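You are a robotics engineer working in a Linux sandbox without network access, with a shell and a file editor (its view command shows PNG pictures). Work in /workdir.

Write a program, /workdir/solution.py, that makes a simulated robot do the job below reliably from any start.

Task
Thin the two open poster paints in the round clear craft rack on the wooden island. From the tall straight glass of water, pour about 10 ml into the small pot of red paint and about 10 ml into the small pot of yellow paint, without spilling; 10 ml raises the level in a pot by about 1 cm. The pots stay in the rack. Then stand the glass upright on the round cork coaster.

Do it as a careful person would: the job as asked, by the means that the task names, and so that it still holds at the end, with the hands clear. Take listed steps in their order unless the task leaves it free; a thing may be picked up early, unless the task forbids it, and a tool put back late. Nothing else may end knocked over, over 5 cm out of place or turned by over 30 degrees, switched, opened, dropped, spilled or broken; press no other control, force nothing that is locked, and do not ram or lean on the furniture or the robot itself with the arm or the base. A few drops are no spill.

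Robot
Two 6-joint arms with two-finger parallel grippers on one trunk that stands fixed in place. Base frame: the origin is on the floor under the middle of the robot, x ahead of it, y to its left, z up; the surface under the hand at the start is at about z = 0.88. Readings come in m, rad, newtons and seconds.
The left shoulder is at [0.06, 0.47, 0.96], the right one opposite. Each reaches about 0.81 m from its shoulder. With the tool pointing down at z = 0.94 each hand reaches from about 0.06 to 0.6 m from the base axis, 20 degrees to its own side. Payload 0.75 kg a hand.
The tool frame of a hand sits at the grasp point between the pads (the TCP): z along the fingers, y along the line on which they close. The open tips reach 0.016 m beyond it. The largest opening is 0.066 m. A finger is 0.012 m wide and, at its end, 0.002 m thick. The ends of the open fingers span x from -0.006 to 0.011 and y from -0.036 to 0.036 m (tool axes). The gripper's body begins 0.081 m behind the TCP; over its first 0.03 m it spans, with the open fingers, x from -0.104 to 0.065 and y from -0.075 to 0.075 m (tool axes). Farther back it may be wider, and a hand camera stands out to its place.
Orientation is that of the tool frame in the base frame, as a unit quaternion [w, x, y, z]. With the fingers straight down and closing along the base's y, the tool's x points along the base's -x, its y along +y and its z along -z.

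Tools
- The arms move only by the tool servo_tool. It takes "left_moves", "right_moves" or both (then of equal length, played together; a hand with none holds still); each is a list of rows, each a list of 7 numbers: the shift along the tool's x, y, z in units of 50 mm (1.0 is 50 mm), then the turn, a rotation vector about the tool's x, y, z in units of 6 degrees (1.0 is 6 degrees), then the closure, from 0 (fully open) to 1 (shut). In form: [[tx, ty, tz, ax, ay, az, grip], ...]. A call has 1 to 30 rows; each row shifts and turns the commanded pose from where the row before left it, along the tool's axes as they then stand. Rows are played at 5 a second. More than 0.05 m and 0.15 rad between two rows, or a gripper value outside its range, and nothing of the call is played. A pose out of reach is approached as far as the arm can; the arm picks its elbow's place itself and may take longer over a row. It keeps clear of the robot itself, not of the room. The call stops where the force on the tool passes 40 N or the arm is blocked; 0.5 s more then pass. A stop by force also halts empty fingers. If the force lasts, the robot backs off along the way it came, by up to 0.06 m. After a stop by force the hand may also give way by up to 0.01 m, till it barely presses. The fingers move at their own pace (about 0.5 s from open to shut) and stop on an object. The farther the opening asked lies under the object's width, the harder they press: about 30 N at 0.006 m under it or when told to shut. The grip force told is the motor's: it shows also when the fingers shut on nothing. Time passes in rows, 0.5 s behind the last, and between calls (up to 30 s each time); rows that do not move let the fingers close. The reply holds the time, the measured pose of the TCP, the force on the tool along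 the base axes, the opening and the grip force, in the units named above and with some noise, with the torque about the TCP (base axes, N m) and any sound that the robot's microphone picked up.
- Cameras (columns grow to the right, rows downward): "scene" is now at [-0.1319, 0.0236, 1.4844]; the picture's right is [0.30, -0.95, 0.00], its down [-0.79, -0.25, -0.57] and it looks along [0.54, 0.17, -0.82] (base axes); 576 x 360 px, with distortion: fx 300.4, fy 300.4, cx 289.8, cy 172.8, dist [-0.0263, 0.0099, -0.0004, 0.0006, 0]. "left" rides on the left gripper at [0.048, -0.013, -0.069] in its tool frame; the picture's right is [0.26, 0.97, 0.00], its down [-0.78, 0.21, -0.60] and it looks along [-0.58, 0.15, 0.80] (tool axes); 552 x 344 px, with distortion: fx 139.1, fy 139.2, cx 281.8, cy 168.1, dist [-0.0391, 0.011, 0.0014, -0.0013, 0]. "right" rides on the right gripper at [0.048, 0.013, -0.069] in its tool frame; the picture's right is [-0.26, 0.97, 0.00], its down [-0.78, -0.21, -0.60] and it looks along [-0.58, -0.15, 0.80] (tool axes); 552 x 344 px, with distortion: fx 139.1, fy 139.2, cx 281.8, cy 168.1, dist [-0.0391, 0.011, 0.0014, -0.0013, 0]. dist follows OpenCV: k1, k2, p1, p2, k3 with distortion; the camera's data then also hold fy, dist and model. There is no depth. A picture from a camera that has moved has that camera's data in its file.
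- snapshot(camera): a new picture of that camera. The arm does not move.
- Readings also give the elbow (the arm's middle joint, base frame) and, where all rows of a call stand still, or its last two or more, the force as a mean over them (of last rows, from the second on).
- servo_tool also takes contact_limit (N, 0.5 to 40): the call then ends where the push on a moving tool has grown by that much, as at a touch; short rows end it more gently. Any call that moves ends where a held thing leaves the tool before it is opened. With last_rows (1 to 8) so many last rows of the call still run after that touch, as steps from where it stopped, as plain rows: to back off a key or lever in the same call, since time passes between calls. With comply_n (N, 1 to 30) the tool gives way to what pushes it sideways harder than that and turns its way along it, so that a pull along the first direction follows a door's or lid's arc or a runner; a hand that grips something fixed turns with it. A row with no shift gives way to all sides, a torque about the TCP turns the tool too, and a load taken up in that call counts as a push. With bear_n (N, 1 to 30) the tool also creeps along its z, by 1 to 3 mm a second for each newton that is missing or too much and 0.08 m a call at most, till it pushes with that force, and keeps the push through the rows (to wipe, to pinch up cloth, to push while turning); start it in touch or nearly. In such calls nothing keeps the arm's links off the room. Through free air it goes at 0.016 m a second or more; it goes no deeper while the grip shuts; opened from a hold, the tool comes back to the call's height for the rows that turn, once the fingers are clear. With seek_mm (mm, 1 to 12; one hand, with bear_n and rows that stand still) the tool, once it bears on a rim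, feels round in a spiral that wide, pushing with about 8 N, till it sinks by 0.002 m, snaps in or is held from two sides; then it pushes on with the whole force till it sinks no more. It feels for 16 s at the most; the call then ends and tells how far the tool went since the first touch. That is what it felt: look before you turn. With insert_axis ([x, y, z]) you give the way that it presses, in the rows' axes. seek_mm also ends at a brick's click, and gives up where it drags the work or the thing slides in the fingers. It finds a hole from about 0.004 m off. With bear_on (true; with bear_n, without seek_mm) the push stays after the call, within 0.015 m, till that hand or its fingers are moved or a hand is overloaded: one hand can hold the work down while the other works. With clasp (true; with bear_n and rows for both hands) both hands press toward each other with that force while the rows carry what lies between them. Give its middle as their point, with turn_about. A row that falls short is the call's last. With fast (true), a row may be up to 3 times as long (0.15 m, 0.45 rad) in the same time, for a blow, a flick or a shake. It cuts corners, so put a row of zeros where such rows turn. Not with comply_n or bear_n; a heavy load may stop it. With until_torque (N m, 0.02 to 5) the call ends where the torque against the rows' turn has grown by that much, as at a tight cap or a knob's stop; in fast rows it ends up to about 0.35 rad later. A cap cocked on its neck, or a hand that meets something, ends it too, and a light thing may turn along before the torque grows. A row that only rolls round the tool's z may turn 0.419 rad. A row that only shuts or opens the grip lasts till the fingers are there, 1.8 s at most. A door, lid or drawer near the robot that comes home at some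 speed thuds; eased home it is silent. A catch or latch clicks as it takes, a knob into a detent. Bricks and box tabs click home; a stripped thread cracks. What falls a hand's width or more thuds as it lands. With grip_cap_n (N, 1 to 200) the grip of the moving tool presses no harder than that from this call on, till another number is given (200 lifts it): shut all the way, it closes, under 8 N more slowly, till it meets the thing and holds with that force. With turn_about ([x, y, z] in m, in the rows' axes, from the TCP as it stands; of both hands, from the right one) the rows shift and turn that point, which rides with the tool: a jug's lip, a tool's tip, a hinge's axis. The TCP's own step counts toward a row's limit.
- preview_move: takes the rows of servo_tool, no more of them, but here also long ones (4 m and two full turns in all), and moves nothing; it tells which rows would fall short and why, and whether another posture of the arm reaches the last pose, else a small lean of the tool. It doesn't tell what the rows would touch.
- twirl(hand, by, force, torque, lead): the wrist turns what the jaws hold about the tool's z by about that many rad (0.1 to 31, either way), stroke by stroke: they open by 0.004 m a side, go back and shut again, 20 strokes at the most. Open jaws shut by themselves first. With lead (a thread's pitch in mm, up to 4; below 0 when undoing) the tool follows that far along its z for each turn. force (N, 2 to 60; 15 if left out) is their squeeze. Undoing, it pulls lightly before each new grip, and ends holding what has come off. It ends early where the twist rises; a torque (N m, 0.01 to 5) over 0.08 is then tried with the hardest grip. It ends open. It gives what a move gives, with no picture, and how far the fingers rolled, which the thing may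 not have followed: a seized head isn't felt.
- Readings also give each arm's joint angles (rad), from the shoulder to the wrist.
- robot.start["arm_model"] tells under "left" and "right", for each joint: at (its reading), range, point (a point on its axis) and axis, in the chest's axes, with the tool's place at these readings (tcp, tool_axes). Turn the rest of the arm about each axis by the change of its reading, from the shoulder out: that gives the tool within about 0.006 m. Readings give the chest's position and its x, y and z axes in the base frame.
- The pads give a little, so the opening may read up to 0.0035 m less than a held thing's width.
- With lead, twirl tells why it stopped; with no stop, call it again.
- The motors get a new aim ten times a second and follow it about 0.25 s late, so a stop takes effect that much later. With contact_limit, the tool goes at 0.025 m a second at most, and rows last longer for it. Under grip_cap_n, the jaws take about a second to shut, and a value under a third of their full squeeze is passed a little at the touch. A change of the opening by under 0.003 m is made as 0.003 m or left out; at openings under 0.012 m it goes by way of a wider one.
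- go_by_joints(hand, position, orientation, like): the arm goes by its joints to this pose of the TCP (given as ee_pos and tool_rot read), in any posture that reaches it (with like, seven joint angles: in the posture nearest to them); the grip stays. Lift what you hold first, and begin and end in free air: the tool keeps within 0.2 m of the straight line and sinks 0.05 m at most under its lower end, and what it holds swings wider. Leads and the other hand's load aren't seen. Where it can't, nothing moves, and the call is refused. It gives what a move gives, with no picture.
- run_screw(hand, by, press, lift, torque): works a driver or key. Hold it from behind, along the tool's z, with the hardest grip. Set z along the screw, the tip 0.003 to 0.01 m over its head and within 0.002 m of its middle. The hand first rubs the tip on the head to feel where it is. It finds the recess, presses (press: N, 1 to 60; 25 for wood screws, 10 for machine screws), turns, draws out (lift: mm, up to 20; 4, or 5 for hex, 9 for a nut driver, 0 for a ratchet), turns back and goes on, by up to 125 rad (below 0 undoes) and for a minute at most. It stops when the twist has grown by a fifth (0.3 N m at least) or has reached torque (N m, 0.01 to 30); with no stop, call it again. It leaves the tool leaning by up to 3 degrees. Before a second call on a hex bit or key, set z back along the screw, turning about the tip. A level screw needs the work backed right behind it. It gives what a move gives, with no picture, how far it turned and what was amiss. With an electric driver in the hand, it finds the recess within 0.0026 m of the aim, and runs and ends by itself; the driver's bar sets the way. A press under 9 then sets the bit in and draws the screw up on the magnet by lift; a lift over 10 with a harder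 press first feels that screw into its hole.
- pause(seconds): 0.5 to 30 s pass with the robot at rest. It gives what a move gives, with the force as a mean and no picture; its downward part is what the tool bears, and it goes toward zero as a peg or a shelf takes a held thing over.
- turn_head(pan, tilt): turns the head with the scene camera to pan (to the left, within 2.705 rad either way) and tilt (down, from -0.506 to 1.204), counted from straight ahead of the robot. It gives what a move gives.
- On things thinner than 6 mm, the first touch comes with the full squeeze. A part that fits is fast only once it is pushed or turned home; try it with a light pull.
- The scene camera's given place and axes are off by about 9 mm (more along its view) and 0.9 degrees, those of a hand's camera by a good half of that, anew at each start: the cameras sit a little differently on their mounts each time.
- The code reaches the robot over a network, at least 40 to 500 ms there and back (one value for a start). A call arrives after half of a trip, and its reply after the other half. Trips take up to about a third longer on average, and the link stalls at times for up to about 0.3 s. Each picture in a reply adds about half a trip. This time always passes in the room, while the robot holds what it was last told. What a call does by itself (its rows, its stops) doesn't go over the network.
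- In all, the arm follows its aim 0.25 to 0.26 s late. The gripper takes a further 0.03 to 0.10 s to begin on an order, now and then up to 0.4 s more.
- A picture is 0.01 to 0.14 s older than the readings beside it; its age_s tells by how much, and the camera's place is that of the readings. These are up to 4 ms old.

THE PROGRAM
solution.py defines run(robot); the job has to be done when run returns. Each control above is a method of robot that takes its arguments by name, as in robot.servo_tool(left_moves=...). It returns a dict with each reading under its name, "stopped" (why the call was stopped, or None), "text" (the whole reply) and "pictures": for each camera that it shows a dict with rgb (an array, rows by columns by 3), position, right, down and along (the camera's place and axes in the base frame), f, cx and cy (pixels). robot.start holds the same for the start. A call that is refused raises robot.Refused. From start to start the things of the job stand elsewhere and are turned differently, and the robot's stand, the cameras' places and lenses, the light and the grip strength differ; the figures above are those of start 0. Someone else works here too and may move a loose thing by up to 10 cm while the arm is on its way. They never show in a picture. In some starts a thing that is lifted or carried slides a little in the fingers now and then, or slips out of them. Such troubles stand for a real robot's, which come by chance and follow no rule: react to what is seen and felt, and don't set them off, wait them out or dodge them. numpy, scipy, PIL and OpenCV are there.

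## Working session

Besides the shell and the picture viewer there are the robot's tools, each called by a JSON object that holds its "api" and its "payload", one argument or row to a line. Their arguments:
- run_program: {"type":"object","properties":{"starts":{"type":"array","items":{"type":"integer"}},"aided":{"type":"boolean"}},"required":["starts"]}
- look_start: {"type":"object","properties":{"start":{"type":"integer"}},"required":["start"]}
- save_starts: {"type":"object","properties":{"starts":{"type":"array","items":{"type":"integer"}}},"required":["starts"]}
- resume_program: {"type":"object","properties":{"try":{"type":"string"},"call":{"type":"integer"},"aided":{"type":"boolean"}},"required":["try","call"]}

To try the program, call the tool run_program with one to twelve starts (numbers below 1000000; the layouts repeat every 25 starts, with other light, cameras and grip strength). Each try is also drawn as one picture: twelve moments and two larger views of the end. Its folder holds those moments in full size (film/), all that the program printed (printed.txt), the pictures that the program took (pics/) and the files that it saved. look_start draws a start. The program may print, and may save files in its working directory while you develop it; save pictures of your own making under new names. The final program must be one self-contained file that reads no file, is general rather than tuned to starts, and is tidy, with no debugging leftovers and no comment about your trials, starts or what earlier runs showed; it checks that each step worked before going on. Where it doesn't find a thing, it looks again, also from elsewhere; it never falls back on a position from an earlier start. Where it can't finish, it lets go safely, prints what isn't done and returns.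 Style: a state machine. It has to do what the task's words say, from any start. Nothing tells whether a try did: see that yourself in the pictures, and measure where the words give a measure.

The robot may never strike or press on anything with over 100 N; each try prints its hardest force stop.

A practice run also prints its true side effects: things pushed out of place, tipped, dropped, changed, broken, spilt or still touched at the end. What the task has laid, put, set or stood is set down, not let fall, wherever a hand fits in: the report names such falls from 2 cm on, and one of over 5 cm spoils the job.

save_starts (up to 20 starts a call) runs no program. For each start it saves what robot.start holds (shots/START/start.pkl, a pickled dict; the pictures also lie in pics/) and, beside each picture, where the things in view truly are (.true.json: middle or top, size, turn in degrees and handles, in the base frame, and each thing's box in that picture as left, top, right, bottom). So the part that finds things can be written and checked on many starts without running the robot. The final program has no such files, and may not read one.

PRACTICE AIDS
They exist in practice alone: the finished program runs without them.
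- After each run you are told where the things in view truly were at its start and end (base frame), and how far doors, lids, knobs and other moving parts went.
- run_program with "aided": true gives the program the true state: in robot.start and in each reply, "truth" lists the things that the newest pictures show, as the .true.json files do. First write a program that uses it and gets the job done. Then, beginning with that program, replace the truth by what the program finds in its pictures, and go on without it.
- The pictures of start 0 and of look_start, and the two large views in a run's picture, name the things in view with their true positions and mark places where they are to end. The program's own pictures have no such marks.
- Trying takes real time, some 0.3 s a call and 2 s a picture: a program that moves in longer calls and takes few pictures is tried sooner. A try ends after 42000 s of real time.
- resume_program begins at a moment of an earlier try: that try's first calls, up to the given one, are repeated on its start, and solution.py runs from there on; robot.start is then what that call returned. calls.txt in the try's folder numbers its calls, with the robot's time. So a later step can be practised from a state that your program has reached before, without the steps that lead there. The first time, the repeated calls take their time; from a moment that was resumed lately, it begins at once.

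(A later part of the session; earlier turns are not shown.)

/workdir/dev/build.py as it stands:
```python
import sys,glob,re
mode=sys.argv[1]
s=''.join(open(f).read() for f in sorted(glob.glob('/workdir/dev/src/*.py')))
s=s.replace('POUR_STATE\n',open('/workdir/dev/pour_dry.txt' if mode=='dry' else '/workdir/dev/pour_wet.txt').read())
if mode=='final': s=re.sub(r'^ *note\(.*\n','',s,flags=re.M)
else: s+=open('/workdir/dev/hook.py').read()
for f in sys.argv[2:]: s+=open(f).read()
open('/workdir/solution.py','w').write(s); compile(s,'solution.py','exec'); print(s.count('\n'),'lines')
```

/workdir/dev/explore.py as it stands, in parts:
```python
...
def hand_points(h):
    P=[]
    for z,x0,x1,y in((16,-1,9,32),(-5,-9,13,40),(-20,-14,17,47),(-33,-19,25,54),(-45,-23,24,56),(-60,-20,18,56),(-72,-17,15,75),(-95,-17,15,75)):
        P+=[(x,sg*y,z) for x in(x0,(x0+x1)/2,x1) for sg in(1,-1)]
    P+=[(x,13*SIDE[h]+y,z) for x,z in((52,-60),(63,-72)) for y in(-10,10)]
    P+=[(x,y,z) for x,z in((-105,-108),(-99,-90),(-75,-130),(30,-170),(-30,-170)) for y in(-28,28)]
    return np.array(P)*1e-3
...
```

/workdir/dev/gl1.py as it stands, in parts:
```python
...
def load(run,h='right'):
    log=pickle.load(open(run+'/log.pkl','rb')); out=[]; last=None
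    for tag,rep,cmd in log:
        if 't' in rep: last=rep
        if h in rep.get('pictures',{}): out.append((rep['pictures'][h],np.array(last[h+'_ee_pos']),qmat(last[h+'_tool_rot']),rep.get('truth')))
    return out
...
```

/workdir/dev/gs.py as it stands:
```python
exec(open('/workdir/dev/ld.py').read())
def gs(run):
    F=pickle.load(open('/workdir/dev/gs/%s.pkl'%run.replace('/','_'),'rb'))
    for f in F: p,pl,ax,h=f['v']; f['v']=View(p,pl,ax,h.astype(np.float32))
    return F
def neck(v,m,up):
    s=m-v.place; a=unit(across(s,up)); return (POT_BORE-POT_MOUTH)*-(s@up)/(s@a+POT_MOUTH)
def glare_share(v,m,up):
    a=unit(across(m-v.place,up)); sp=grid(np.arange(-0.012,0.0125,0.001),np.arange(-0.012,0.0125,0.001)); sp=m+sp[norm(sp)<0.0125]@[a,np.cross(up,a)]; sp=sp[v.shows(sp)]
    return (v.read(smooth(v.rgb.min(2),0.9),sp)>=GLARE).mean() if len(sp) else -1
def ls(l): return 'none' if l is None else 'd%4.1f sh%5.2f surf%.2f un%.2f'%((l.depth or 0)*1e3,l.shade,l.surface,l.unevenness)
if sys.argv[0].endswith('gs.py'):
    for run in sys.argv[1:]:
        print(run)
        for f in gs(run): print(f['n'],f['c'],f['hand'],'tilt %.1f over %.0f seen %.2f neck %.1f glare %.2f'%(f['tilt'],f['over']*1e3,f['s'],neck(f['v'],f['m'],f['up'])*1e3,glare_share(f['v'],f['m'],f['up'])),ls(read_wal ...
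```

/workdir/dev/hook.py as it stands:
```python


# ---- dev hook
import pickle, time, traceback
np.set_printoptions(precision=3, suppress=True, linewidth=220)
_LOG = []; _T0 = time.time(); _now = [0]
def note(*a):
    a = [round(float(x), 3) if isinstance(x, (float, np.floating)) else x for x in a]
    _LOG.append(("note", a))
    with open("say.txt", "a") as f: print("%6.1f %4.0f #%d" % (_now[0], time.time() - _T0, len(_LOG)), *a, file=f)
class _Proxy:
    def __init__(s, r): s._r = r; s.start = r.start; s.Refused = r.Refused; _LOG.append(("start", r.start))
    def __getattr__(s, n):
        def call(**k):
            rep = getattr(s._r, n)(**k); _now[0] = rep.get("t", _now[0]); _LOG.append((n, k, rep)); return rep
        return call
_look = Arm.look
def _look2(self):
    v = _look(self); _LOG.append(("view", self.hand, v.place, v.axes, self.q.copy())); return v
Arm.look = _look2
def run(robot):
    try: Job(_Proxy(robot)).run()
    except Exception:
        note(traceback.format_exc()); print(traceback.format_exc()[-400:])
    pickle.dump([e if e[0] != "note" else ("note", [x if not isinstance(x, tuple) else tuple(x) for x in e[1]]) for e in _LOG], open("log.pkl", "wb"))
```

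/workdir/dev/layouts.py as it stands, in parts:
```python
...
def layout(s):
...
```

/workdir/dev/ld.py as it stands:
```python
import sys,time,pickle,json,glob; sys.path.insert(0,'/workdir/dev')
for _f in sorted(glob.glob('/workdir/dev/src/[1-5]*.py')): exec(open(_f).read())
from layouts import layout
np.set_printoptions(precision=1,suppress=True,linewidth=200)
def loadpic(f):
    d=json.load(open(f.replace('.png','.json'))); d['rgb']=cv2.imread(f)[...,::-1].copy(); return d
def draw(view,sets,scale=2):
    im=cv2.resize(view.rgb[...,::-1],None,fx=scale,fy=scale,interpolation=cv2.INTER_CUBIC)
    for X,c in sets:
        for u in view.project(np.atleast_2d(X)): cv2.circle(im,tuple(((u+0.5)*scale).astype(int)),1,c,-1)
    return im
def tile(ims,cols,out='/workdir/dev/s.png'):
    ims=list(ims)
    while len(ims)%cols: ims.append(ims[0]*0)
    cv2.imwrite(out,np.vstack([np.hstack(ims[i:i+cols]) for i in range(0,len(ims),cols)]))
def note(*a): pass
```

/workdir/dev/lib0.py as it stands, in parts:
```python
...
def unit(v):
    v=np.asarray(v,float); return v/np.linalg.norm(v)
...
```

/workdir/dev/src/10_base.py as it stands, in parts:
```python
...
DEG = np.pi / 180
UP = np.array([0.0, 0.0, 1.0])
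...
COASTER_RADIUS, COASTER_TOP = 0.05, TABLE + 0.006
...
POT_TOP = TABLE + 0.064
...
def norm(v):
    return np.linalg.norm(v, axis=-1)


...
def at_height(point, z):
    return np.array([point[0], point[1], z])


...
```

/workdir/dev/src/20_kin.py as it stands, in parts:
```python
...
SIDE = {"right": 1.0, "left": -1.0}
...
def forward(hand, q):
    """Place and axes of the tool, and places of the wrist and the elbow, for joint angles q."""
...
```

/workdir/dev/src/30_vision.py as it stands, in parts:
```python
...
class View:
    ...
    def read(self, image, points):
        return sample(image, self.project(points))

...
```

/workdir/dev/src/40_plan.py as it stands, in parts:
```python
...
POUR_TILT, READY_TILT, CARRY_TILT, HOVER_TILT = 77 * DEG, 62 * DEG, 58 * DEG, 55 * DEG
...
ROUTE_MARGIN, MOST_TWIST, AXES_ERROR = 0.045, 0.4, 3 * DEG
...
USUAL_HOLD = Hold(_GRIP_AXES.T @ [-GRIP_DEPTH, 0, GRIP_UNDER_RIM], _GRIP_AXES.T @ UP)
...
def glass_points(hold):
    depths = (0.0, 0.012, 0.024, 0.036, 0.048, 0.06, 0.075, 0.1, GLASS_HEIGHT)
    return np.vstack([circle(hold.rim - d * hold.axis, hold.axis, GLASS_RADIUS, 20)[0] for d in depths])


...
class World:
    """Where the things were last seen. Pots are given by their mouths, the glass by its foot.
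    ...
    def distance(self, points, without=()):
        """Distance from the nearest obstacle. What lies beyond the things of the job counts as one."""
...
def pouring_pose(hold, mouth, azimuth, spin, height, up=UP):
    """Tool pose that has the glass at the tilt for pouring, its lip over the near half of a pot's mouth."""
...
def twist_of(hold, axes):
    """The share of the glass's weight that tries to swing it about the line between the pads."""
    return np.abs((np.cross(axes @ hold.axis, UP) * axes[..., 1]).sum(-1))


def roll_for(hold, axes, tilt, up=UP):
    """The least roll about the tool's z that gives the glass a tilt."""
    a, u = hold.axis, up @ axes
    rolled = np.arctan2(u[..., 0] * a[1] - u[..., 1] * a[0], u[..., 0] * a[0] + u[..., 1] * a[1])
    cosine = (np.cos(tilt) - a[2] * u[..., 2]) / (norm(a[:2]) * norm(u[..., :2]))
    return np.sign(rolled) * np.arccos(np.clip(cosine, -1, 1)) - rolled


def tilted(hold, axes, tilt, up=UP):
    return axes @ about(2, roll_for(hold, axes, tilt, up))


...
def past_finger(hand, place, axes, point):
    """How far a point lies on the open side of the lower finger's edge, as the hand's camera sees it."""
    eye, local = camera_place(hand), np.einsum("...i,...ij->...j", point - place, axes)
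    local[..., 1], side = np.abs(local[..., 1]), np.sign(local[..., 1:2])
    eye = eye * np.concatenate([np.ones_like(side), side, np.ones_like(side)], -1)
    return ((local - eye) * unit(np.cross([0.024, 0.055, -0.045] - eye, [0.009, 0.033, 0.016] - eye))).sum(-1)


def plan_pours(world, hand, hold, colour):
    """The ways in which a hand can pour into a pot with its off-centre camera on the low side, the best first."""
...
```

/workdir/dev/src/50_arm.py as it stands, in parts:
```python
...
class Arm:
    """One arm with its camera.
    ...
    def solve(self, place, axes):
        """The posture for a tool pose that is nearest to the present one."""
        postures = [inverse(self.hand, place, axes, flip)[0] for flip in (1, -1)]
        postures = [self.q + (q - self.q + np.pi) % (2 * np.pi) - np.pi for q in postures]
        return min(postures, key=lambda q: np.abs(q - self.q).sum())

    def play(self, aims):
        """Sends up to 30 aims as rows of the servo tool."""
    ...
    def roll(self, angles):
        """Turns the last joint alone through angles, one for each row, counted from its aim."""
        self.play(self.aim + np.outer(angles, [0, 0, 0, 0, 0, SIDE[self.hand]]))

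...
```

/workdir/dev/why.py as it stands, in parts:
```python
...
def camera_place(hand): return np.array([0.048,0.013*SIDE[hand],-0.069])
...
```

```bash
cd /workdir/dev; cat > hl.py <<'EOF'
import sys; a=sys.argv[1:]; sys.argv=['x']
exec(open('/workdir/dev/ld.py').read())
def world_of(s):
    L=layout(s); w=World({c:at_height(L[c],POT_TOP) for c in('red','yellow')},0.0); w.coaster=at_height(L['coaster'],COASTER_TOP); return w
if __name__=='__main__':
  for s in range(25):
    w=world_of(s); out='%2d'%s
    for c in('red','yellow'):
        best={h:(plan_pours(w,h,USUAL_HOLD,c) or [None])[0] for h in SIDE}
        h=max(SIDE,key=lambda h:(best[h].score+0.004*(h=='right')) if best[h] else -1); way=best[h]
        place,axes=pouring_pose(USUAL_HOLD,w.pots[c],way.azimuth,way.spin,way.height)
        pts=np.vstack([hand_points(h,3),glass_points(USUAL_HOLD)]); nh=len(hand_points(h)); rows=[]
        for t in(62,77,81):
            A=tilted(USUAL_HOLD,axes,t*DEG); P=place+pts@A.T; d=w.distance(P,(c,'glass')); e=d-AXES_ERROR*norm(pts); i=e.argmin()
            rows.append((e[i],t,d[i],'hand' if i<nh else 'glass',pts[i]*1e3,(P[i]-w.pots[c])*1e3))
        e,t,d,k,p,r=min(rows,key=lambda r:r[0])
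        out+=' | %s %s az%4.0f sp%3.0f h%2.0f room %.1f (%.1f) t%d %s %s at %s'%(c[0],h[0],way.azimuth/DEG,abs(way.spin)/DEG,way.height*1e3,e*1e3,d*1e3,t,k,p.round().astype(int) if k=='hand' else '',r.round().astype(int))
    print(out)
EOF
python hl.py
```

```text
 0 | r l az  -4 sp 70 h15 room 3.2 (5.2) t77 hand [  9 -33  16] at [-39  -5   0] | y r az   4 sp 75 h15 room 2.3 (4.3) t81 hand [ 9 33 16] at [-41   8   0]
 1 | r l az  -4 sp 70 h15 room 3.2 (5.2) t77 hand [  9 -33  16] at [-39  -5   0] | y r az   4 sp 75 h15 room 2.3 (4.3) t81 hand [ 9 33 16] at [-41   8   0]
 2 | r l az  -4 sp 70 h18 room 4.1 (6.0) t77 hand [ -1 -33  16] at [-48  -3   2] | y r az   4 sp 75 h15 room 2.3 (4.3) t81 hand [ 9 33 16] at [-41   8   0]
 3 | r l az  -4 sp 70 h15 room 3.2 (5.2) t77 hand [  9 -33  16] at [-39  -5   0] | y r az   4 sp 75 h15 room 2.3 (4.3) t81 hand [ 9 33 16] at [-41   8   0]
 4 | r r az -96 sp 75 h18 room 4.1 (10.0) t62 glass  at [  8 134 -40] | y r az   4 sp 75 h15 room 2.3 (4.3) t81 hand [ 9 33 16] at [-41   8   0]
 5 | r l az  -4 sp 70 h15 room 3.2 (5.2) t77 hand [  9 -33  16] at [-39  -5   0] | y r az   4 sp 75 h15 room 2.3 (4.3) t81 hand [ 9 33 16] at [-41   8   0]
 6 | r l az  -4 sp 70 h15 room 3.2 (5.2) t77 hand [  9 -33  16] at [-39  -5   0] | y r az   4 sp 75 h15 room 2.3 (4.3) t81 hand [ 9 33 16] at [-41   8   0]
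 7 | r r az -64 sp 75 h18 room 3.3 (6.8) t77 hand [ 25  53 -33] at [-38  -6   2] | y r az   4 sp 75 h15 room 2.3 (4.3) t81 hand [ 9 33 16] at [-41   8   0]
 8 | r r az -96 sp 75 h18 room 4.1 (10.0) t62 glass  at [  8 134 -40] | y r az   4 sp 75 h15 room 2.3 (4.3) t81 hand [ 9 33 16] at [-41   8   0]
 9 | r r az -64 sp 75 h18 room 3.3 (6.8) t77 hand [ 25  53 -33] at [-38  -6   2] | y r az   4 sp 75 h15 room 2.3 (4.3) t81 hand [ 9 33 16] at [-41   8   0]
10 | r l az  -4 sp 70 h15 room 3.2 (5.2) t77 hand [  9 -33  16] at [-39  -5   0] | y r az   4 sp 75 h15 room 2.3 (4.3) t81 hand [ 9 33 16] at [-41   8   0]
11 | r r az -68 sp 75 h18 room 3.8 (7.3) t77 hand [ 25  53 -33] at [-39  -3   2] | y r az   4 sp 75 h15 room 2.3 (4.3) t81 hand [ 9 33 16] at [-41   8   0]
12 | r r az -96 sp 75 h18 room 4.1 (10.0) t62 glass  at [  8 134 -40] | y r az   4 sp 75 h15 room 2.3 (4.3) t81 hand [ 9 33 16] at [-41   8   0]
13 | r l az  -4 sp 70 h15 room 3.2 (5.2) t77 hand [  9 -33  16] at [-39  -5   0] | y r az   4 sp 75 h15 room 2.3 (4.3) t81 hand [ 9 33 16] at [-41   8   0]
14 | r l az  -4 sp 75 h12 room 2.6 (4.5) t77 hand [  9 -33  16] at [-39  -9  -2] | y r az   4 sp 75 h15 room 2.3 (4.3) t81 hand [ 9 33 16] at [-41   8   0]
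15 | r l az  -4 sp 70 h15 room 3.2 (5.2) t77 hand [  9 -33  16] at [-39  -5   0] | y r az   4 sp 75 h15 room 2.3 (4.3) t81 hand [ 9 33 16] at [-41   8   0]
16 | r l az  -4 sp 70 h15 room 3.2 (5.2) t77 hand [  9 -33  16] at [-39  -5   0] | y r az   4 sp 75 h15 room 2.3 (4.3) t81 hand [ 9 33 16] at [-41   8   0]
17 | r l az  12 sp 80 h24 room 3.0 (5.7) t62 hand [-14 -47 -20] at [-43  16   2] | y r az   4 sp 75 h15 room 2.3 (4.3) t81 hand [ 9 33 16] at [-41   8   0]
18 | r r az -92 sp 75 h18 room 4.1 (10.0) t62 glass  at [ -2 134 -40] | y r az   4 sp 75 h15 room 2.3 (4.3) t81 hand [ 9 33 16] at [-41   8   0]
19 | r l az  -4 sp 70 h15 room 3.2 (5.2) t77 hand [  9 -33  16] at [-39  -5   0] | y r az   4 sp 75 h15 room 2.3 (4.3) t81 hand [ 9 33 16] at [-41   8   0]
20 | r r az -84 sp 75 h18 room 4.1 (10.0) t62 glass  at [-20 133 -40] | y r az   4 sp 75 h15 room 2.3 (4.3) t81 hand [ 9 33 16] at [-41   8   0]
21 | r l az  -4 sp 70 h15 room 3.2 (5.2) t77 hand [  9 -33  16] at [-39  -5   0] | y r az   4 sp 75 h15 room 2.3 (4.3) t81 hand [ 9 33 16] at [-41   8   0]
22 | r l az  20 sp 75 h18 room 3.2 (5.2) t62 hand [  9 -33  16] at [-24 -24   9] | y r az   0 sp 80 h18 room 2.5 (6.0) t77 hand [ 25  53 -33] at [-11 -33  -1]
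23 | r r az -84 sp 75 h18 room 4.1 (10.0) t62 glass  at [-20 133 -40] | y r az   4 sp 75 h15 room 2.3 (4.3) t81 hand [ 9 33 16] at [-41   8   0]
24 | r l az   4 sp 70 h18 room 2.7 (7.8) t77 hand [ 63 -23 -72] at [19 60 53] | y l az  76 sp 70 h12 room 2.7 (4.6) t77 hand [  9 -33  16] at [ -1 -39  -3]
```

```bash
cd /workdir/dev; cat > hl2.py <<'EOF'
exec(open('/workdir/dev/hl.py').read().split("if __name__")[0])
w=world_of(11)
for c,h,azs in(('yellow','right',range(-4,30,4)),('red','left',range(8,-26,-4)),('red','right',range(-56,-108,-6))):
    print(c,h,'rows az, cols spin 60..90: least height for room 2.3 / shown / steep / twist')
    pts=np.vstack([hand_points(h,3),glass_points(USUAL_HOLD)]); nh=len(hand_points(h))
    for az in azs:
        out='%4d'%az
        for sp in range(60,91,5):
            H=np.arange(0.006,0.04,0.001)
            place,axes=pouring_pose(USUAL_HOLD,w.pots[c],az*DEG+0*H,SIDE[h]*sp*DEG+0*H,H)
            E=np.min([w.distance(place[:,None]+pts@np.swapaxes(tilted(USUAL_HOLD,axes,t*DEG),1,2),(c,'glass'))-AXES_ERROR*norm(pts) for t in(62,77,81)],0); e=E.min(1)
            k=np.flatnonzero(e>0.0023); i=k[0] if len(k) else -1
            A=tilted(USUAL_HOLD,axes,READY_TILT); sh=past_finger(h,place,A,w.pots[c])[i]; st=np.arcsin(-unit(w.pots[c]-place-A@camera_place(h))[i,2])
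            j=E[max(i-1,0) if i>=0 else 5].argmin(); what='glass' if j>=nh else 'fing' if j<28 else 'body' if j<36 else 'cam' if j<40 else 'brk'
            out+=' | %2s %-5s %2.0f %2.0f %.2f'%('%.0f'%(H[i]*1e3) if len(k) else '--',what,sh*1e3,st/DEG,twist_of(USUAL_HOLD,axes[i]))
        print(out)
EOF
python hl2.py
```

```text
yellow right rows az, cols spin 60..90: least height for room 2.3 / shown / steep / twist
  -4 | 16 fing  25 60 0.49 | 17 fing  23 57 0.41 | 16 fing  22 54 0.33 | 16 fing  20 51 0.25 | 22 fing  18 51 0.17 | 24 fing  16 50 0.08 | 28 fing  13 49 0.00
   0 | 16 fing  25 60 0.49 | 16 fing  23 57 0.41 | 16 fing  22 54 0.33 | 16 fing  20 51 0.25 | 18 fing  18 49 0.17 | 24 fing  16 50 0.08 | 28 fing  13 49 0.00
   4 | 15 fing  24 60 0.49 | 16 fing  23 57 0.41 | 16 fing  22 54 0.33 | 16 fing  20 51 0.25 | 19 fing  18 50 0.17 | 25 fing  15 50 0.08 | -- fing  11 54 0.00
   8 | 13 fing  24 59 0.49 | 15 fing  23 57 0.41 | 15 fing  22 54 0.33 | -- fing  20 59 0.25 | -- fing  17 57 0.17 | -- fing  14 55 0.08 | -- fing  11 54 0.00
  12 | 26 cam   25 63 0.49 | 32 cam   24 62 0.41 | 37 cam   22 61 0.33 | -- cam   20 59 0.25 | -- cam   17 57 0.17 | -- fing  14 55 0.08 | -- fing  11 54 0.00
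  16 | 28 cam   26 63 0.49 | 33 cam   24 62 0.41 | 38 cam   22 61 0.33 | -- cam   20 59 0.25 | -- cam   17 57 0.17 | -- cam   14 55 0.08 | -- fing  11 54 0.00
  20 | 28 cam   26 63 0.49 | 33 cam   24 62 0.41 | -- cam   22 61 0.33 | -- cam   20 59 0.25 | -- cam   17 57 0.17 | -- cam   14 55 0.08 | -- cam   11 54 0.00
  24 | -- cam   27 66 0.49 | -- cam   25 64 0.41 | -- cam   22 61 0.33 | -- cam   20 59 0.25 | -- cam   17 57 0.17 | -- cam   14 55 0.08 | -- cam   11 54 0.00
  28 | -- cam   27 66 0.49 | -- cam   25 64 0.41 | -- cam   22 61 0.33 | -- cam   20 59 0.25 | -- cam   17 57 0.17 | -- cam   14 55 0.08 | -- cam   11 54 0.00
red left rows az, cols spin 60..90: least height for room 2.3 / shown / steep / twist
   8 | 16 fing  25 60 0.49 | 16 fing  23 57 0.41 | 16 fing  22 54 0.33 | 16 fing  20 51 0.25 | 21 fing  18 51 0.17 | 26 fing  15 50 0.08 | 28 fing  13 49 0.00
   4 | 15 fing  24 60 0.49 | 16 fing  23 57 0.41 | 16 fing  22 54 0.33 | 17 fing  20 52 0.25 | 22 fing  18 51 0.17 | 26 fing  15 50 0.08 | 29 fing  12 50 0.00
   0 | 14 fing  24 59 0.49 | 15 fing  23 57 0.41 | 15 fing  22 54 0.33 | 17 fing  20 52 0.25 | 23 fing  18 52 0.17 | 26 fing  15 50 0.08 | 36 body  12 52 0.00
  -4 | 11 fing  24 58 0.49 | 14 fing  23 56 0.41 | 14 fing  22 53 0.33 | 18 fing  20 52 0.25 | 23 fing  18 52 0.17 | 26 fing  15 50 0.08 | 38 body  11 53 0.00
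  -8 | 11 fing  24 58 0.49 | 11 fing  23 55 0.41 | 14 fing  22 53 0.33 | 19 fing  20 53 0.25 | 23 fing  18 52 0.17 | 32 body  15 53 0.08 | 39 body  11 54 0.00
 -12 | 11 fing  24 58 0.49 | 11 fing  23 55 0.41 | 15 fing  22 54 0.33 | 20 fing  20 53 0.25 | 25 body  18 52 0.17 | 33 body  15 53 0.08 | 39 body  11 54 0.00
 -16 | 11 fing  24 58 0.49 | 11 fing  23 55 0.41 | 16 fing  22 54 0.33 | 20 fing  20 53 0.25 | 27 body  18 53 0.17 | 33 body  15 53 0.08 | -- body  11 54 0.00
 -20 | 11 fing  24 58 0.49 | 12 fing  23 56 0.41 | 17 fing  22 55 0.33 | 21 body  20 53 0.25 | 27 body  18 53 0.17 | 33 body  15 53 0.08 | -- body  11 54 0.00
 -24 | 11 fing  24 58 0.49 | 13 fing  23 56 0.41 | 17 fing  22 55 0.33 | 21 body  20 53 0.25 | -- body  17 57 0.17 | -- body  14 55 0.08 | -- body  11 54 0.00
red right rows az, cols spin 60..90: least height for room 2.3 / shown / steep / twist
 -56 | 17 glass 25 60 0.49 | 17 glass 23 57 0.41 | 17 glass 22 55 0.33 | 19 fing  20 53 0.25 | 23 fing  18 52 0.17 | 32 body  15 53 0.08 | 39 body  11 54 0.00
 -62 | 17 glass 25 60 0.49 | 17 glass 23 57 0.41 | 17 glass 22 55 0.33 | 18 fing  20 52 0.25 | 23 fing  18 52 0.17 | 26 fing  15 50 0.08 | 38 body  11 53 0.00
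 -68 | 17 glass 25 60 0.49 | 17 glass 23 57 0.41 | 17 glass 22 55 0.33 | 17 glass 20 52 0.25 | 22 fing  18 51 0.17 | 26 fing  15 50 0.08 | 29 fing  12 50 0.00
 -74 | 17 glass 25 60 0.49 | 17 glass 23 57 0.41 | 17 glass 22 55 0.33 | 17 glass 20 52 0.25 | 21 fing  18 51 0.17 | 26 fing  15 50 0.08 | 28 fing  13 49 0.00
 -80 | 17 fing  25 60 0.49 | 17 fing  23 57 0.41 | 17 glass 22 55 0.33 | 17 glass 20 52 0.25 | 20 fing  18 50 0.17 | 26 fing  15 50 0.08 | 28 fing  13 49 0.00
 -86 | 17 fing  25 60 0.49 | 17 fing  23 57 0.41 | 17 fing  22 55 0.33 | 17 glass 20 52 0.25 | 19 fing  18 50 0.17 | 25 fing  15 50 0.08 | 28 fing  13 49 0.00
 -92 | 17 fing  25 60 0.49 | 17 fing  23 57 0.41 | 17 fing  22 55 0.33 | 17 glass 20 52 0.25 | 20 fing  18 50 0.17 | 25 fing  15 50 0.08 | 28 fing  13 49 0.00
 -98 | 17 fing  25 60 0.49 | 17 fing  23 57 0.41 | 17 fing  22 55 0.33 | 17 fing  20 52 0.25 | 20 fing  18 50 0.17 | 25 fing  15 50 0.08 | 28 fing  13 49 0.00
-104 | -- fing  27 66 0.49 | -- fing  25 64 0.41 | -- fing  22 61 0.33 | -- glass 20 59 0.25 | -- fing  17 57 0.17 | -- fing  14 55 0.08 | -- fing  11 54 0.00
```

```bash
cd /workdir/dev; grep -ho '{[^{}]*turntable[^{}]*}' ../shots/*/pics/*.true.json | head -3; python - <<'EOF'
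import json,glob
for f in glob.glob('/workdir/shots/*/pics/*.true.json'):
    for t in json.load(open(f))['things']:
        if 'turn' in t['name'] or 'rack' in t['name']: print(f,t); raise SystemExit
EOF
cat > wallv.py <<'EOF'
import sys; a=sys.argv[1:]; sys.argv=['x']
exec(open('/workdir/dev/gs.py').read())
ims=[]
for spec in a:
    r,ns=spec.split(':')
    for f in gs(r):
        if str(f['n']) not in ns.split(','): continue
        v=f['v']; ims.append(cv2.resize(np.ascontiguousarray(v.rgb[...,::-1]).astype(np.uint8),None,fx=1.7,fy=1.7,interpolation=cv2.INTER_CUBIC))
tile(ims,2)
EOF
python wallv.py 040/238:196,221,96,115
```

```text
(no output)
```

View /workdir/dev/s.png

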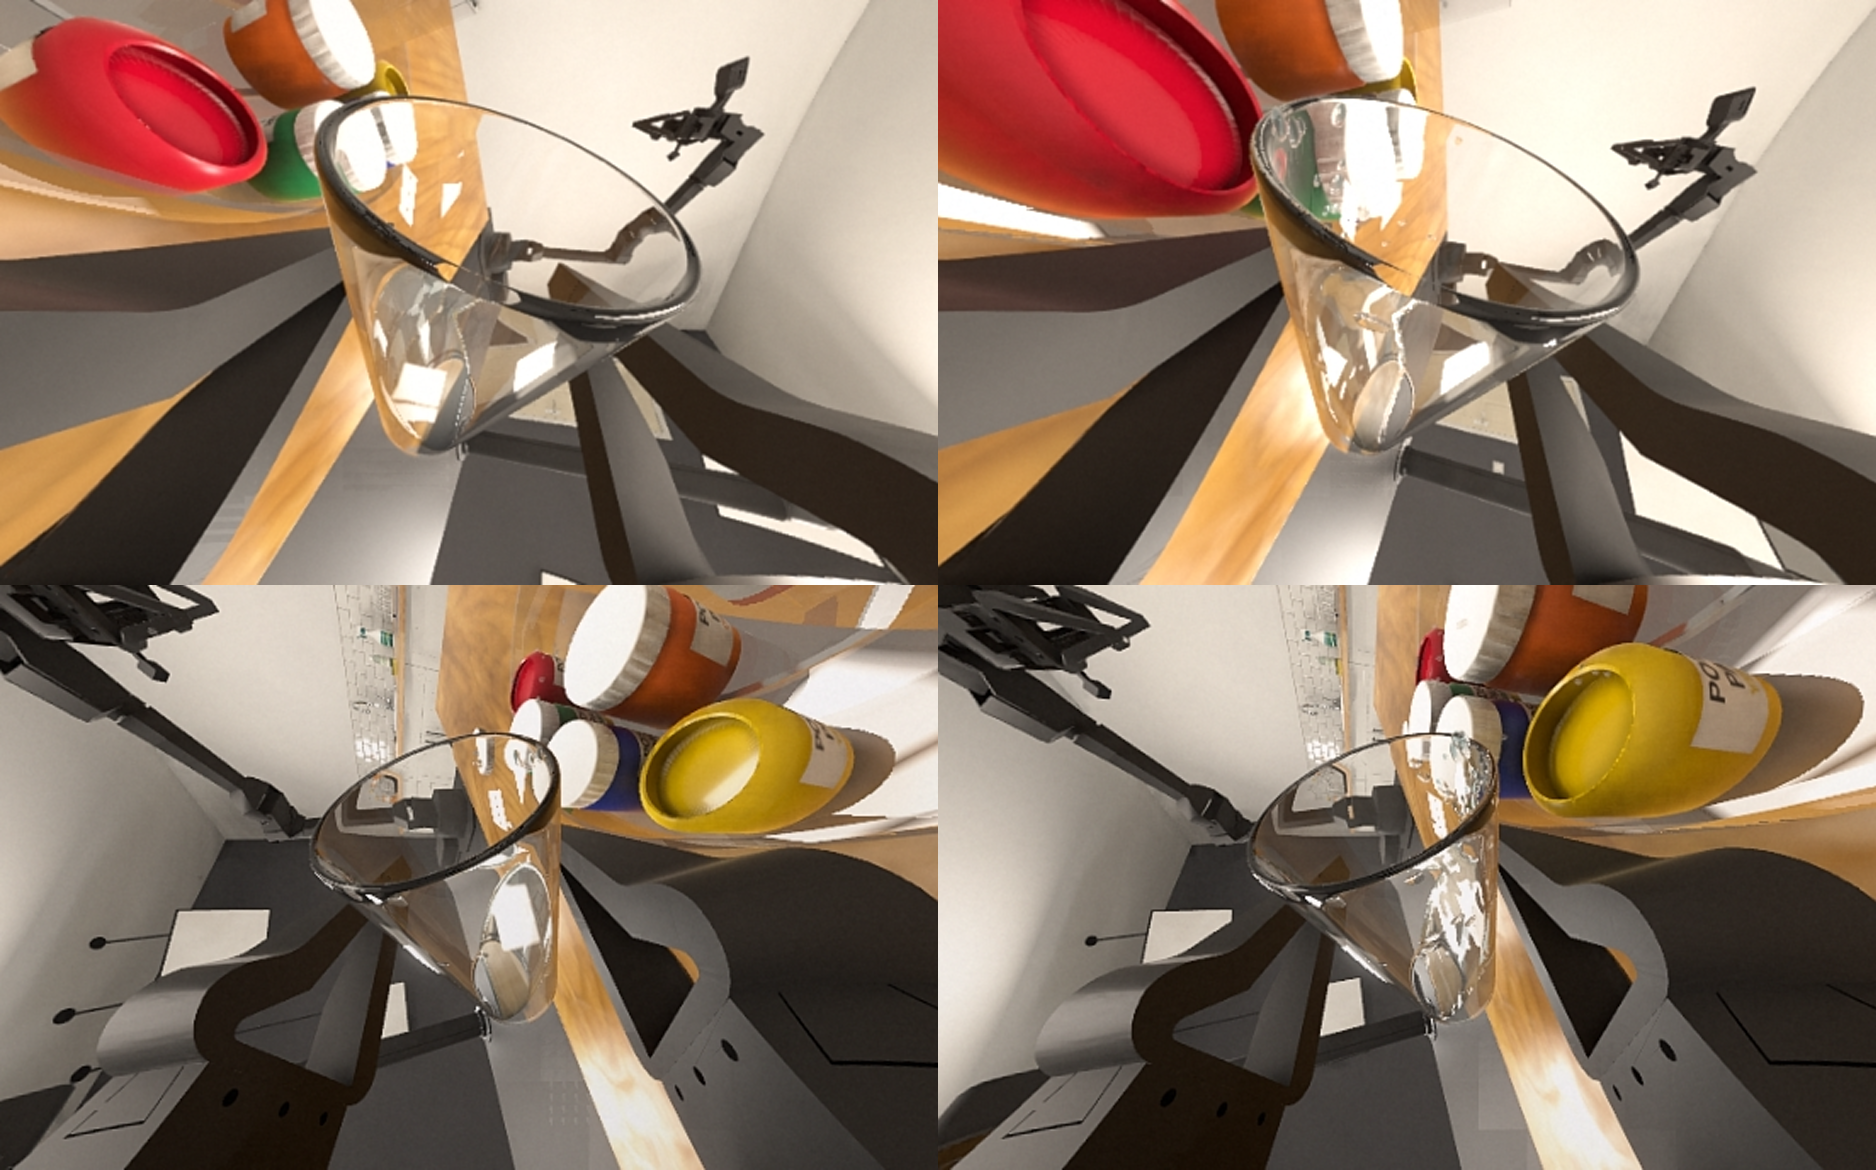

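```bash
cd /workdir/dev; cat > x_touch.py <<'EOF'


def run(robot):
    hand = [h for h in SIDE if h in robot.start["pictures"]][0]
    arm = Arm(robot, hand); arm.grip = 1.0
    sign = np.sign(roll_for(USUAL_HOLD, arm.axes, 88 * DEG))
    arm.roll(sign * np.linspace(0, 8.5, 7)[1:] * DEG)
    for k in range(14):
        r = robot.snapshot(camera=hand)
        T = r["truth"]; T = T["things"] if isinstance(T, dict) and "things" in T else T
        if isinstance(T, dict): T = sum((v["things"] if isinstance(v, dict) else v for v in T.values()), [])
        g = [t for t in T if t["name"] == "tall glass"][0]; t = g["tilt"] * DEG
        print(k, np.round(arm.place * 1e3, 1), r[hand + "_ft_force"], g["centre"], g["tilt"],
              "lip at 77: %.1f" % (1e3 * (g["centre"][2] + 0.035 * np.cos(t) - 0.0212 - 0.944)), [(t["centre"], t.get("size"), t.get("foot_top_z")) for t in T if "turn" in t["name"]][:k == 0])
        p, A = forward(hand, arm.aim)[:2]
        arm.play(np.array([arm.solve(p - s * UP, A) for s in (0.001, 0.002)]))
EOF
python build.py final x_touch.py
```

```text
1784 lines
```

{"api": "resume_program", "payload": {
  "try": "040_start238",
  "call": 176,
  "aided": true
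}}

```text
start 238: the program crashed; ended at 317 s after 2 calls; force stops 0; side effects: highball tipped; highball is still touched; picture: runs/053_start238/film.png
truly, at the start (base frame, m): tall glass middle [0.379, -0.195, 0.955], turned 18.0 degrees; poster paint pot middle [0.424, 0.158, 0.92], turned -90.0 degrees; poster paint pot middle [0.439, 0.02, 0.92], turned -90.0 degrees; coaster middle [0.634, -0.211, 0.883], turned -128.0 degrees; paint pot lid middle [0.408, 0.11, 0.951], turned -90.0 degrees; paint pot lid middle [0.415, 0.063, 0.951], turned -90.0 degrees; paint pot lid middle [0.456, 0.08, 0.951], turned -90.0 degrees; poster paint pot middle [0.408, 0.11, 0.92], turned -90.0 degrees; glue cap middle [0.516, 0.12, 1.029], turned -90.0 degrees; poster paint pot middle [0.415, 0.063, 0.92], turned -90.0 degrees; glue cap middle [0.51, 0.188, 1.029], turned -90.0 degrees; wooden craft stick middle [0.489, 0.027, 0.983], turned -90.0 degrees; wooden craft stick middle [0.5, 0.026, 0.983], turned -90.0 degrees; poster paint pot middle [0.456, 0.08, 0.92], turned -90.0 degrees; wooden craft stick middle [0.511, 0.025, 0.984], turned -90.0 degrees; glue cap middle [0.546, 0.081, 1.023], turned -90.0 degrees
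truly, at the end (base frame, m): tall glass middle [0.355, 0.011, 0.974], turned -76.0 degrees; poster paint pot middle [0.424, 0.158, 0.92], turned -90.0 degrees; poster paint pot middle [0.439, 0.02, 0.92], turned -90.0 degrees; coaster middle [0.634, -0.211, 0.883], turned -128.0 degrees; paint pot lid middle [0.415, 0.063, 0.951], turned -90.0 degrees; poster paint pot middle [0.415, 0.063, 0.92], turned -90.0 degrees; paint pot lid middle [0.456, 0.08, 0.951], turned -90.0 degrees; paint pot lid middle [0.408, 0.11, 0.951], turned -90.0 degrees; wooden craft stick middle [0.489, 0.027, 0.982], turned -90.0 degrees; wooden craft stick middle [0.5, 0.026, 0.983], turned -90.0 degrees; poster paint pot middle [0.456, 0.08, 0.92], turned -90.0 degrees; poster paint pot middle [0.408, 0.11, 0.92], turned -90.0 degrees; wooden craft stick middle [0.511, 0.026, 0.984], turned -90.0 degrees; art brush middle [0.511, -0.017, 0.967], turned -90.0 degrees; wooden craft stick middle [0.522, 0.025, 0.984], turned -90.0 degrees; tacky glue bottle middle [0.516, 0.12, 0.956], turned -90.0 degrees
Traceback (most recent call last):
  File "solution.py", line 1781, in run
    print(k, np.round(arm.place * 1e3, 1), r[hand + "_ft_force"], g["centre"], g["tilt"],
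                                           ~^^^^^^^^^^^^^^^^^^^^
KeyError: 'right_ft_force'
```

{"api": "resume_program", "payload": {
  "try": "040_start238",
  "call": 84,
  "aided": true
}}

```text
start 238: the program crashed; ended at 162 s after 2 calls; force stops 0; side effects: highball tipped; highball is still touched; picture: runs/054_start238/film.png
truly, at the start (base frame, m): tall glass middle [0.379, -0.195, 0.955], turned 18.0 degrees; poster paint pot middle [0.424, 0.158, 0.92], turned -90.0 degrees; poster paint pot middle [0.439, 0.02, 0.92], turned -90.0 degrees; coaster middle [0.634, -0.211, 0.883], turned -128.0 degrees; paint pot lid middle [0.408, 0.11, 0.951], turned -90.0 degrees; paint pot lid middle [0.415, 0.063, 0.951], turned -90.0 degrees; paint pot lid middle [0.456, 0.08, 0.951], turned -90.0 degrees; poster paint pot middle [0.408, 0.11, 0.92], turned -90.0 degrees; glue cap middle [0.516, 0.12, 1.029], turned -90.0 degrees; poster paint pot middle [0.415, 0.063, 0.92], turned -90.0 degrees; glue cap middle [0.51, 0.188, 1.029], turned -90.0 degrees; wooden craft stick middle [0.489, 0.027, 0.983], turned -90.0 degrees; wooden craft stick middle [0.5, 0.026, 0.983], turned -90.0 degrees; poster paint pot middle [0.456, 0.08, 0.92], turned -90.0 degrees; wooden craft stick middle [0.511, 0.025, 0.984], turned -90.0 degrees; glue cap middle [0.546, 0.081, 1.023], turned -90.0 degrees
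truly, at the end (base frame, m): tall glass middle [0.34, 0.14, 0.968], turned -53.0 degrees; poster paint pot middle [0.424, 0.158, 0.92], turned -90.0 degrees; poster paint pot middle [0.439, 0.02, 0.92], turned -90.0 degrees; coaster middle [0.634, -0.211, 0.883], turned -128.0 degrees; paint pot lid middle [0.408, 0.11, 0.951], turned -90.0 degrees; poster paint pot middle [0.408, 0.11, 0.92], turned -90.0 degrees; paint pot lid middle [0.415, 0.063, 0.951], turned -90.0 degrees; paint pot lid middle [0.456, 0.08, 0.951], turned -90.0 degrees; poster paint pot middle [0.415, 0.063, 0.92], turned -90.0 degrees; poster paint pot middle [0.456, 0.08, 0.92], turned -90.0 degrees; tacky glue bottle middle [0.516, 0.12, 0.956], turned -90.0 degrees; craft glue bottle middle [0.51, 0.188, 0.954], turned -90.0 degrees; glue cap middle [0.516, 0.12, 1.029], turned -90.0 degrees; glue cap middle [0.51, 0.188, 1.029], turned -90.0 degrees; wooden craft stick middle [0.489, 0.027, 0.983], turned -90.0 degrees; craft turntable middle [0.53, 0.094, 0.928], turned to -0.0 degrees (shut 0.0, open 360.0)
truly, parts that move: craft turntable turns from 0 (shut) to 360 (open) degrees: -0 at the start, -0 to -0 on the way, -0 at the end
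Traceback (most recent call last):
  File "solution.py", line 1781, in run
    print(k, np.round(arm.place * 1e3, 1), r[hand + "_ft_force"], g["centre"], g["tilt"],
                                           ~^^^^^^^^^^^^^^^^^^^^
KeyError: 'left_ft_force'
```

```bash
cd /workdir; cp dev/solution_040.py solution.py; cat runs/053*/printed.txt runs/054*/printed.txt
```

```text
Traceback (most recent call last):
  File "solution.py", line 1781, in run
    print(k, np.round(arm.place * 1e3, 1), r[hand + "_ft_force"], g["centre"], g["tilt"],
                                           ~^^^^^^^^^^^^^^^^^^^^
KeyError: 'right_ft_force'
Traceback (most recent call last):
  File "solution.py", line 1781, in run
    print(k, np.round(arm.place * 1e3, 1), r[hand + "_ft_force"], g["centre"], g["tilt"],
                                           ~^^^^^^^^^^^^^^^^^^^^
KeyError: 'left_ft_force'
```

```bash
cd /workdir/dev; python - <<'EOF'
s=open('x_touch.py').read()
s=s.replace('r[hand + "_ft_force"]','arm.force').replace('def run(robot):','''_read = Arm.read
def _read2(self, reply):
    _read(self, reply); self.force = reply[self.hand + "_ft_force"]
Arm.read = _read2
def run(robot):''')
open('x_touch.py','w').write(s)
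EOF
python build.py final x_touch.py
```

```text
1788 lines
```

{"api": "resume_program", "payload": {
  "try": "040_start238",
  "call": 176,
  "aided": true
}}

```text
start 238: the program ran to its end; ended at 336 s after 29 calls; force stops 0; side effects: highball tipped; highball is still touched; picture: runs/055_start238/film.png
truly, at the start (base frame, m): tall glass middle [0.379, -0.195, 0.955], turned 18.0 degrees; poster paint pot middle [0.424, 0.158, 0.92], turned -90.0 degrees; poster paint pot middle [0.439, 0.02, 0.92], turned -90.0 degrees; coaster middle [0.634, -0.211, 0.883], turned -128.0 degrees; paint pot lid middle [0.408, 0.11, 0.951], turned -90.0 degrees; paint pot lid middle [0.415, 0.063, 0.951], turned -90.0 degrees; paint pot lid middle [0.456, 0.08, 0.951], turned -90.0 degrees; poster paint pot middle [0.408, 0.11, 0.92], turned -90.0 degrees; glue cap middle [0.516, 0.12, 1.029], turned -90.0 degrees; poster paint pot middle [0.415, 0.063, 0.92], turned -90.0 degrees; glue cap middle [0.51, 0.188, 1.029], turned -90.0 degrees; wooden craft stick middle [0.489, 0.027, 0.983], turned -90.0 degrees; wooden craft stick middle [0.5, 0.026, 0.983], turned -90.0 degrees; poster paint pot middle [0.456, 0.08, 0.92], turned -90.0 degrees; wooden craft stick middle [0.511, 0.025, 0.984], turned -90.0 degrees; glue cap middle [0.546, 0.081, 1.023], turned -90.0 degrees
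truly, at the end (base frame, m): tall glass middle [0.356, 0.011, 0.964], turned -75.0 degrees; poster paint pot middle [0.424, 0.158, 0.92], turned -90.0 degrees; poster paint pot middle [0.439, 0.02, 0.92], turned -90.0 degrees; coaster middle [0.634, -0.211, 0.883], turned -128.0 degrees; paint pot lid middle [0.415, 0.063, 0.951], turned -90.0 degrees; poster paint pot middle [0.415, 0.063, 0.92], turned -90.0 degrees; paint pot lid middle [0.456, 0.08, 0.951], turned -90.0 degrees; paint pot lid middle [0.408, 0.11, 0.951], turned -90.0 degrees; wooden craft stick middle [0.489, 0.027, 0.982], turned -90.0 degrees; poster paint pot middle [0.456, 0.08, 0.92], turned -90.0 degrees; poster paint pot middle [0.408, 0.11, 0.92], turned -90.0 degrees; wooden craft stick middle [0.5, 0.026, 0.983], turned -90.0 degrees; wooden craft stick middle [0.511, 0.026, 0.984], turned -90.0 degrees; art brush middle [0.511, -0.017, 0.967], turned -90.0 degrees; wooden craft stick middle [0.522, 0.025, 0.984], turned -90.0 degrees; tacky glue bottle middle [0.516, 0.12, 0.956], turned -90.0 degrees
0 [396.2  15.  989.8] [3.4, 2.9, -5.9] [0.355, 0.011, 0.974] 74 lip at 77: 18.4 []
1 [396.2  15.  989.8] [0.7, 1.5, -3.9] [0.355, 0.011, 0.974] 74 lip at 77: 18.4 []
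2 [396.3  15.1 990.1] [2.3, 2.9, -3.0] [0.355, 0.011, 0.974] 74 lip at 77: 18.4 []
3 [396.3  15.1 990.3] [2.1, 1.6, -2.1] [0.355, 0.011, 0.975] 74 lip at 77: 19.4 []
4 [396.6  15.3 990.9] [2.7, 1.9, -2.6] [0.355, 0.011, 0.975] 74 lip at 77: 19.4 []
5 [396.4  15.2 990.5] [2.6, 2.5, -0.3] [0.355, 0.011, 0.975] 74 lip at 77: 19.4 []
6 [396.6  15.4 991. ] [2.5, 3.0, -1.0] [0.355, 0.011, 0.975] 74 lip at 77: 19.4 []
7 [395.9  15.1 990.4] [4.8, 4.7, -0.2] [0.355, 0.011, 0.974] 73 lip at 77: 19.0 []
8 [396.1  15.3 990.9] [3.2, 2.2, 1.6] [0.355, 0.011, 0.974] 73 lip at 77: 19.0 []
9 [395.9  15.2 989.9] [-1.9, -0.3, 1.6] [0.355, 0.011, 0.972] 73 lip at 77: 17.0 []
10 [396.2  15.3 988. ] [-1.0, 0.5, 0.6] [0.355, 0.011, 0.971] 73 lip at 77: 16.0 []
11 [396.   15.3 985.9] [0.6, 0.1, 2.3] [0.355, 0.011, 0.969] 73 lip at 77: 14.0 []
12 [396.1  15.3 984.9] [-0.2, -0.1, 1.2] [0.355, 0.011, 0.968] 73 lip at 77: 13.0 []
13 [396.4  15.5 983. ] [0.3, 0.2, 1.9] [0.355, 0.011, 0.966] 73 lip at 77: 11.0 []
```

{"api": "resume_program", "payload": {
  "try": "040_start238",
  "call": 84,
  "aided": true
}}

```text
start 238: the program ran to its end; ended at 181 s after 29 calls; force stops 0; side effects: highball tipped; highball is still touched; caddy is still touched; picture: runs/056_start238/film.png
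truly, at the start (base frame, m): tall glass middle [0.379, -0.195, 0.955], turned 18.0 degrees; poster paint pot middle [0.424, 0.158, 0.92], turned -90.0 degrees; poster paint pot middle [0.439, 0.02, 0.92], turned -90.0 degrees; coaster middle [0.634, -0.211, 0.883], turned -128.0 degrees; paint pot lid middle [0.408, 0.11, 0.951], turned -90.0 degrees; paint pot lid middle [0.415, 0.063, 0.951], turned -90.0 degrees; paint pot lid middle [0.456, 0.08, 0.951], turned -90.0 degrees; poster paint pot middle [0.408, 0.11, 0.92], turned -90.0 degrees; glue cap middle [0.516, 0.12, 1.029], turned -90.0 degrees; poster paint pot middle [0.415, 0.063, 0.92], turned -90.0 degrees; glue cap middle [0.51, 0.188, 1.029], turned -90.0 degrees; wooden craft stick middle [0.489, 0.027, 0.983], turned -90.0 degrees; wooden craft stick middle [0.5, 0.026, 0.983], turned -90.0 degrees; poster paint pot middle [0.456, 0.08, 0.92], turned -90.0 degrees; wooden craft stick middle [0.511, 0.025, 0.984], turned -90.0 degrees; glue cap middle [0.546, 0.081, 1.023], turned -90.0 degrees
truly, at the end (base frame, m): tall glass middle [0.341, 0.137, 0.96], turned -52.0 degrees; poster paint pot middle [0.423, 0.156, 0.92], turned -89.0 degrees; poster paint pot middle [0.441, 0.019, 0.92], turned -89.0 degrees; coaster middle [0.634, -0.211, 0.883], turned -128.0 degrees; paint pot lid middle [0.408, 0.108, 0.951], turned -89.0 degrees; poster paint pot middle [0.408, 0.108, 0.92], turned -89.0 degrees; paint pot lid middle [0.416, 0.061, 0.951], turned -89.0 degrees; paint pot lid middle [0.457, 0.079, 0.951], turned -89.0 degrees; poster paint pot middle [0.416, 0.061, 0.92], turned -89.0 degrees; poster paint pot middle [0.457, 0.079, 0.92], turned -89.0 degrees; craft glue bottle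 middle [0.508, 0.188, 0.954], turned -89.0 degrees; tacky glue bottle middle [0.516, 0.12, 0.956], turned -89.0 degrees; glue cap middle [0.516, 0.12, 1.029], turned -89.0 degrees; glue cap middle [0.508, 0.188, 1.029], turned -89.0 degrees; wooden craft stick middle [0.491, 0.027, 0.982], turned -89.0 degrees; craft turntable middle [0.53, 0.094, 0.928], turned to 1.3 degrees (shut 0.0, open 360.0)
truly, parts that move: craft turntable turns from 0 (shut) to 360 (open) degrees: -0 at the start, -0 to 1.3 on the way, 1.3 at the end
0 [345.6 133.2 969.2] [-3.0, -0.6, -6.1] [0.34, 0.14, 0.968] 72 lip at 77: 13.6 [([0.53, 0.094, 0.928], None, None)]
1 [346.1 133.  969.7] [-0.7, 0.4, -4.4] [0.34, 0.14, 0.968] 72 lip at 77: 13.6 []
2 [346.4 132.8 970.1] [2.6, -0.9, -1.4] [0.341, 0.14, 0.968] 72 lip at 77: 13.6 []
3 [346.3 132.8 970.2] [0.5, 1.4, 1.1] [0.341, 0.139, 0.968] 72 lip at 77: 13.6 []
4 [346.5 132.7 969.7] [-1.7, 0.1, 0.5] [0.341, 0.139, 0.968] 71 lip at 77: 14.2 []
5 [347.7 133.1 968.5] [-0.3, -0.4, 3.1] [0.342, 0.139, 0.966] 71 lip at 77: 12.2 []
6 [347.6 133.2 965.8] [-1.5, -0.4, 3.5] [0.342, 0.139, 0.964] 71 lip at 77: 10.2 []
7 [348.1 133.  965.6] [2.3, -1.5, 4.6] [0.342, 0.139, 0.963] 71 lip at 77: 9.2 []
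8 [348.4 132.9 962.9] [2.2, -1.9, 2.5] [0.342, 0.139, 0.961] 71 lip at 77: 7.2 []
9 [348.2 132.9 962.4] [0.5, -0.8, 4.9] [0.342, 0.139, 0.96] 71 lip at 77: 6.2 []
10 [348.2 132.6 962.2] [-0.3, 1.1, 5.4] [0.342, 0.139, 0.96] 71 lip at 77: 6.2 []
11 [347.3 131.9 962.3] [-2.3, 1.3, 8.4] [0.342, 0.138, 0.96] 71 lip at 77: 6.2 []
12 [347.  131.7 961.6] [-3.9, 2.7, 10.7] [0.342, 0.138, 0.96] 71 lip at 77: 6.2 []
13 [346.5 130.8 962.4] [-5.1, 3.9, 11.7] [0.342, 0.137, 0.96] 71 lip at 77: 6.2 []
```

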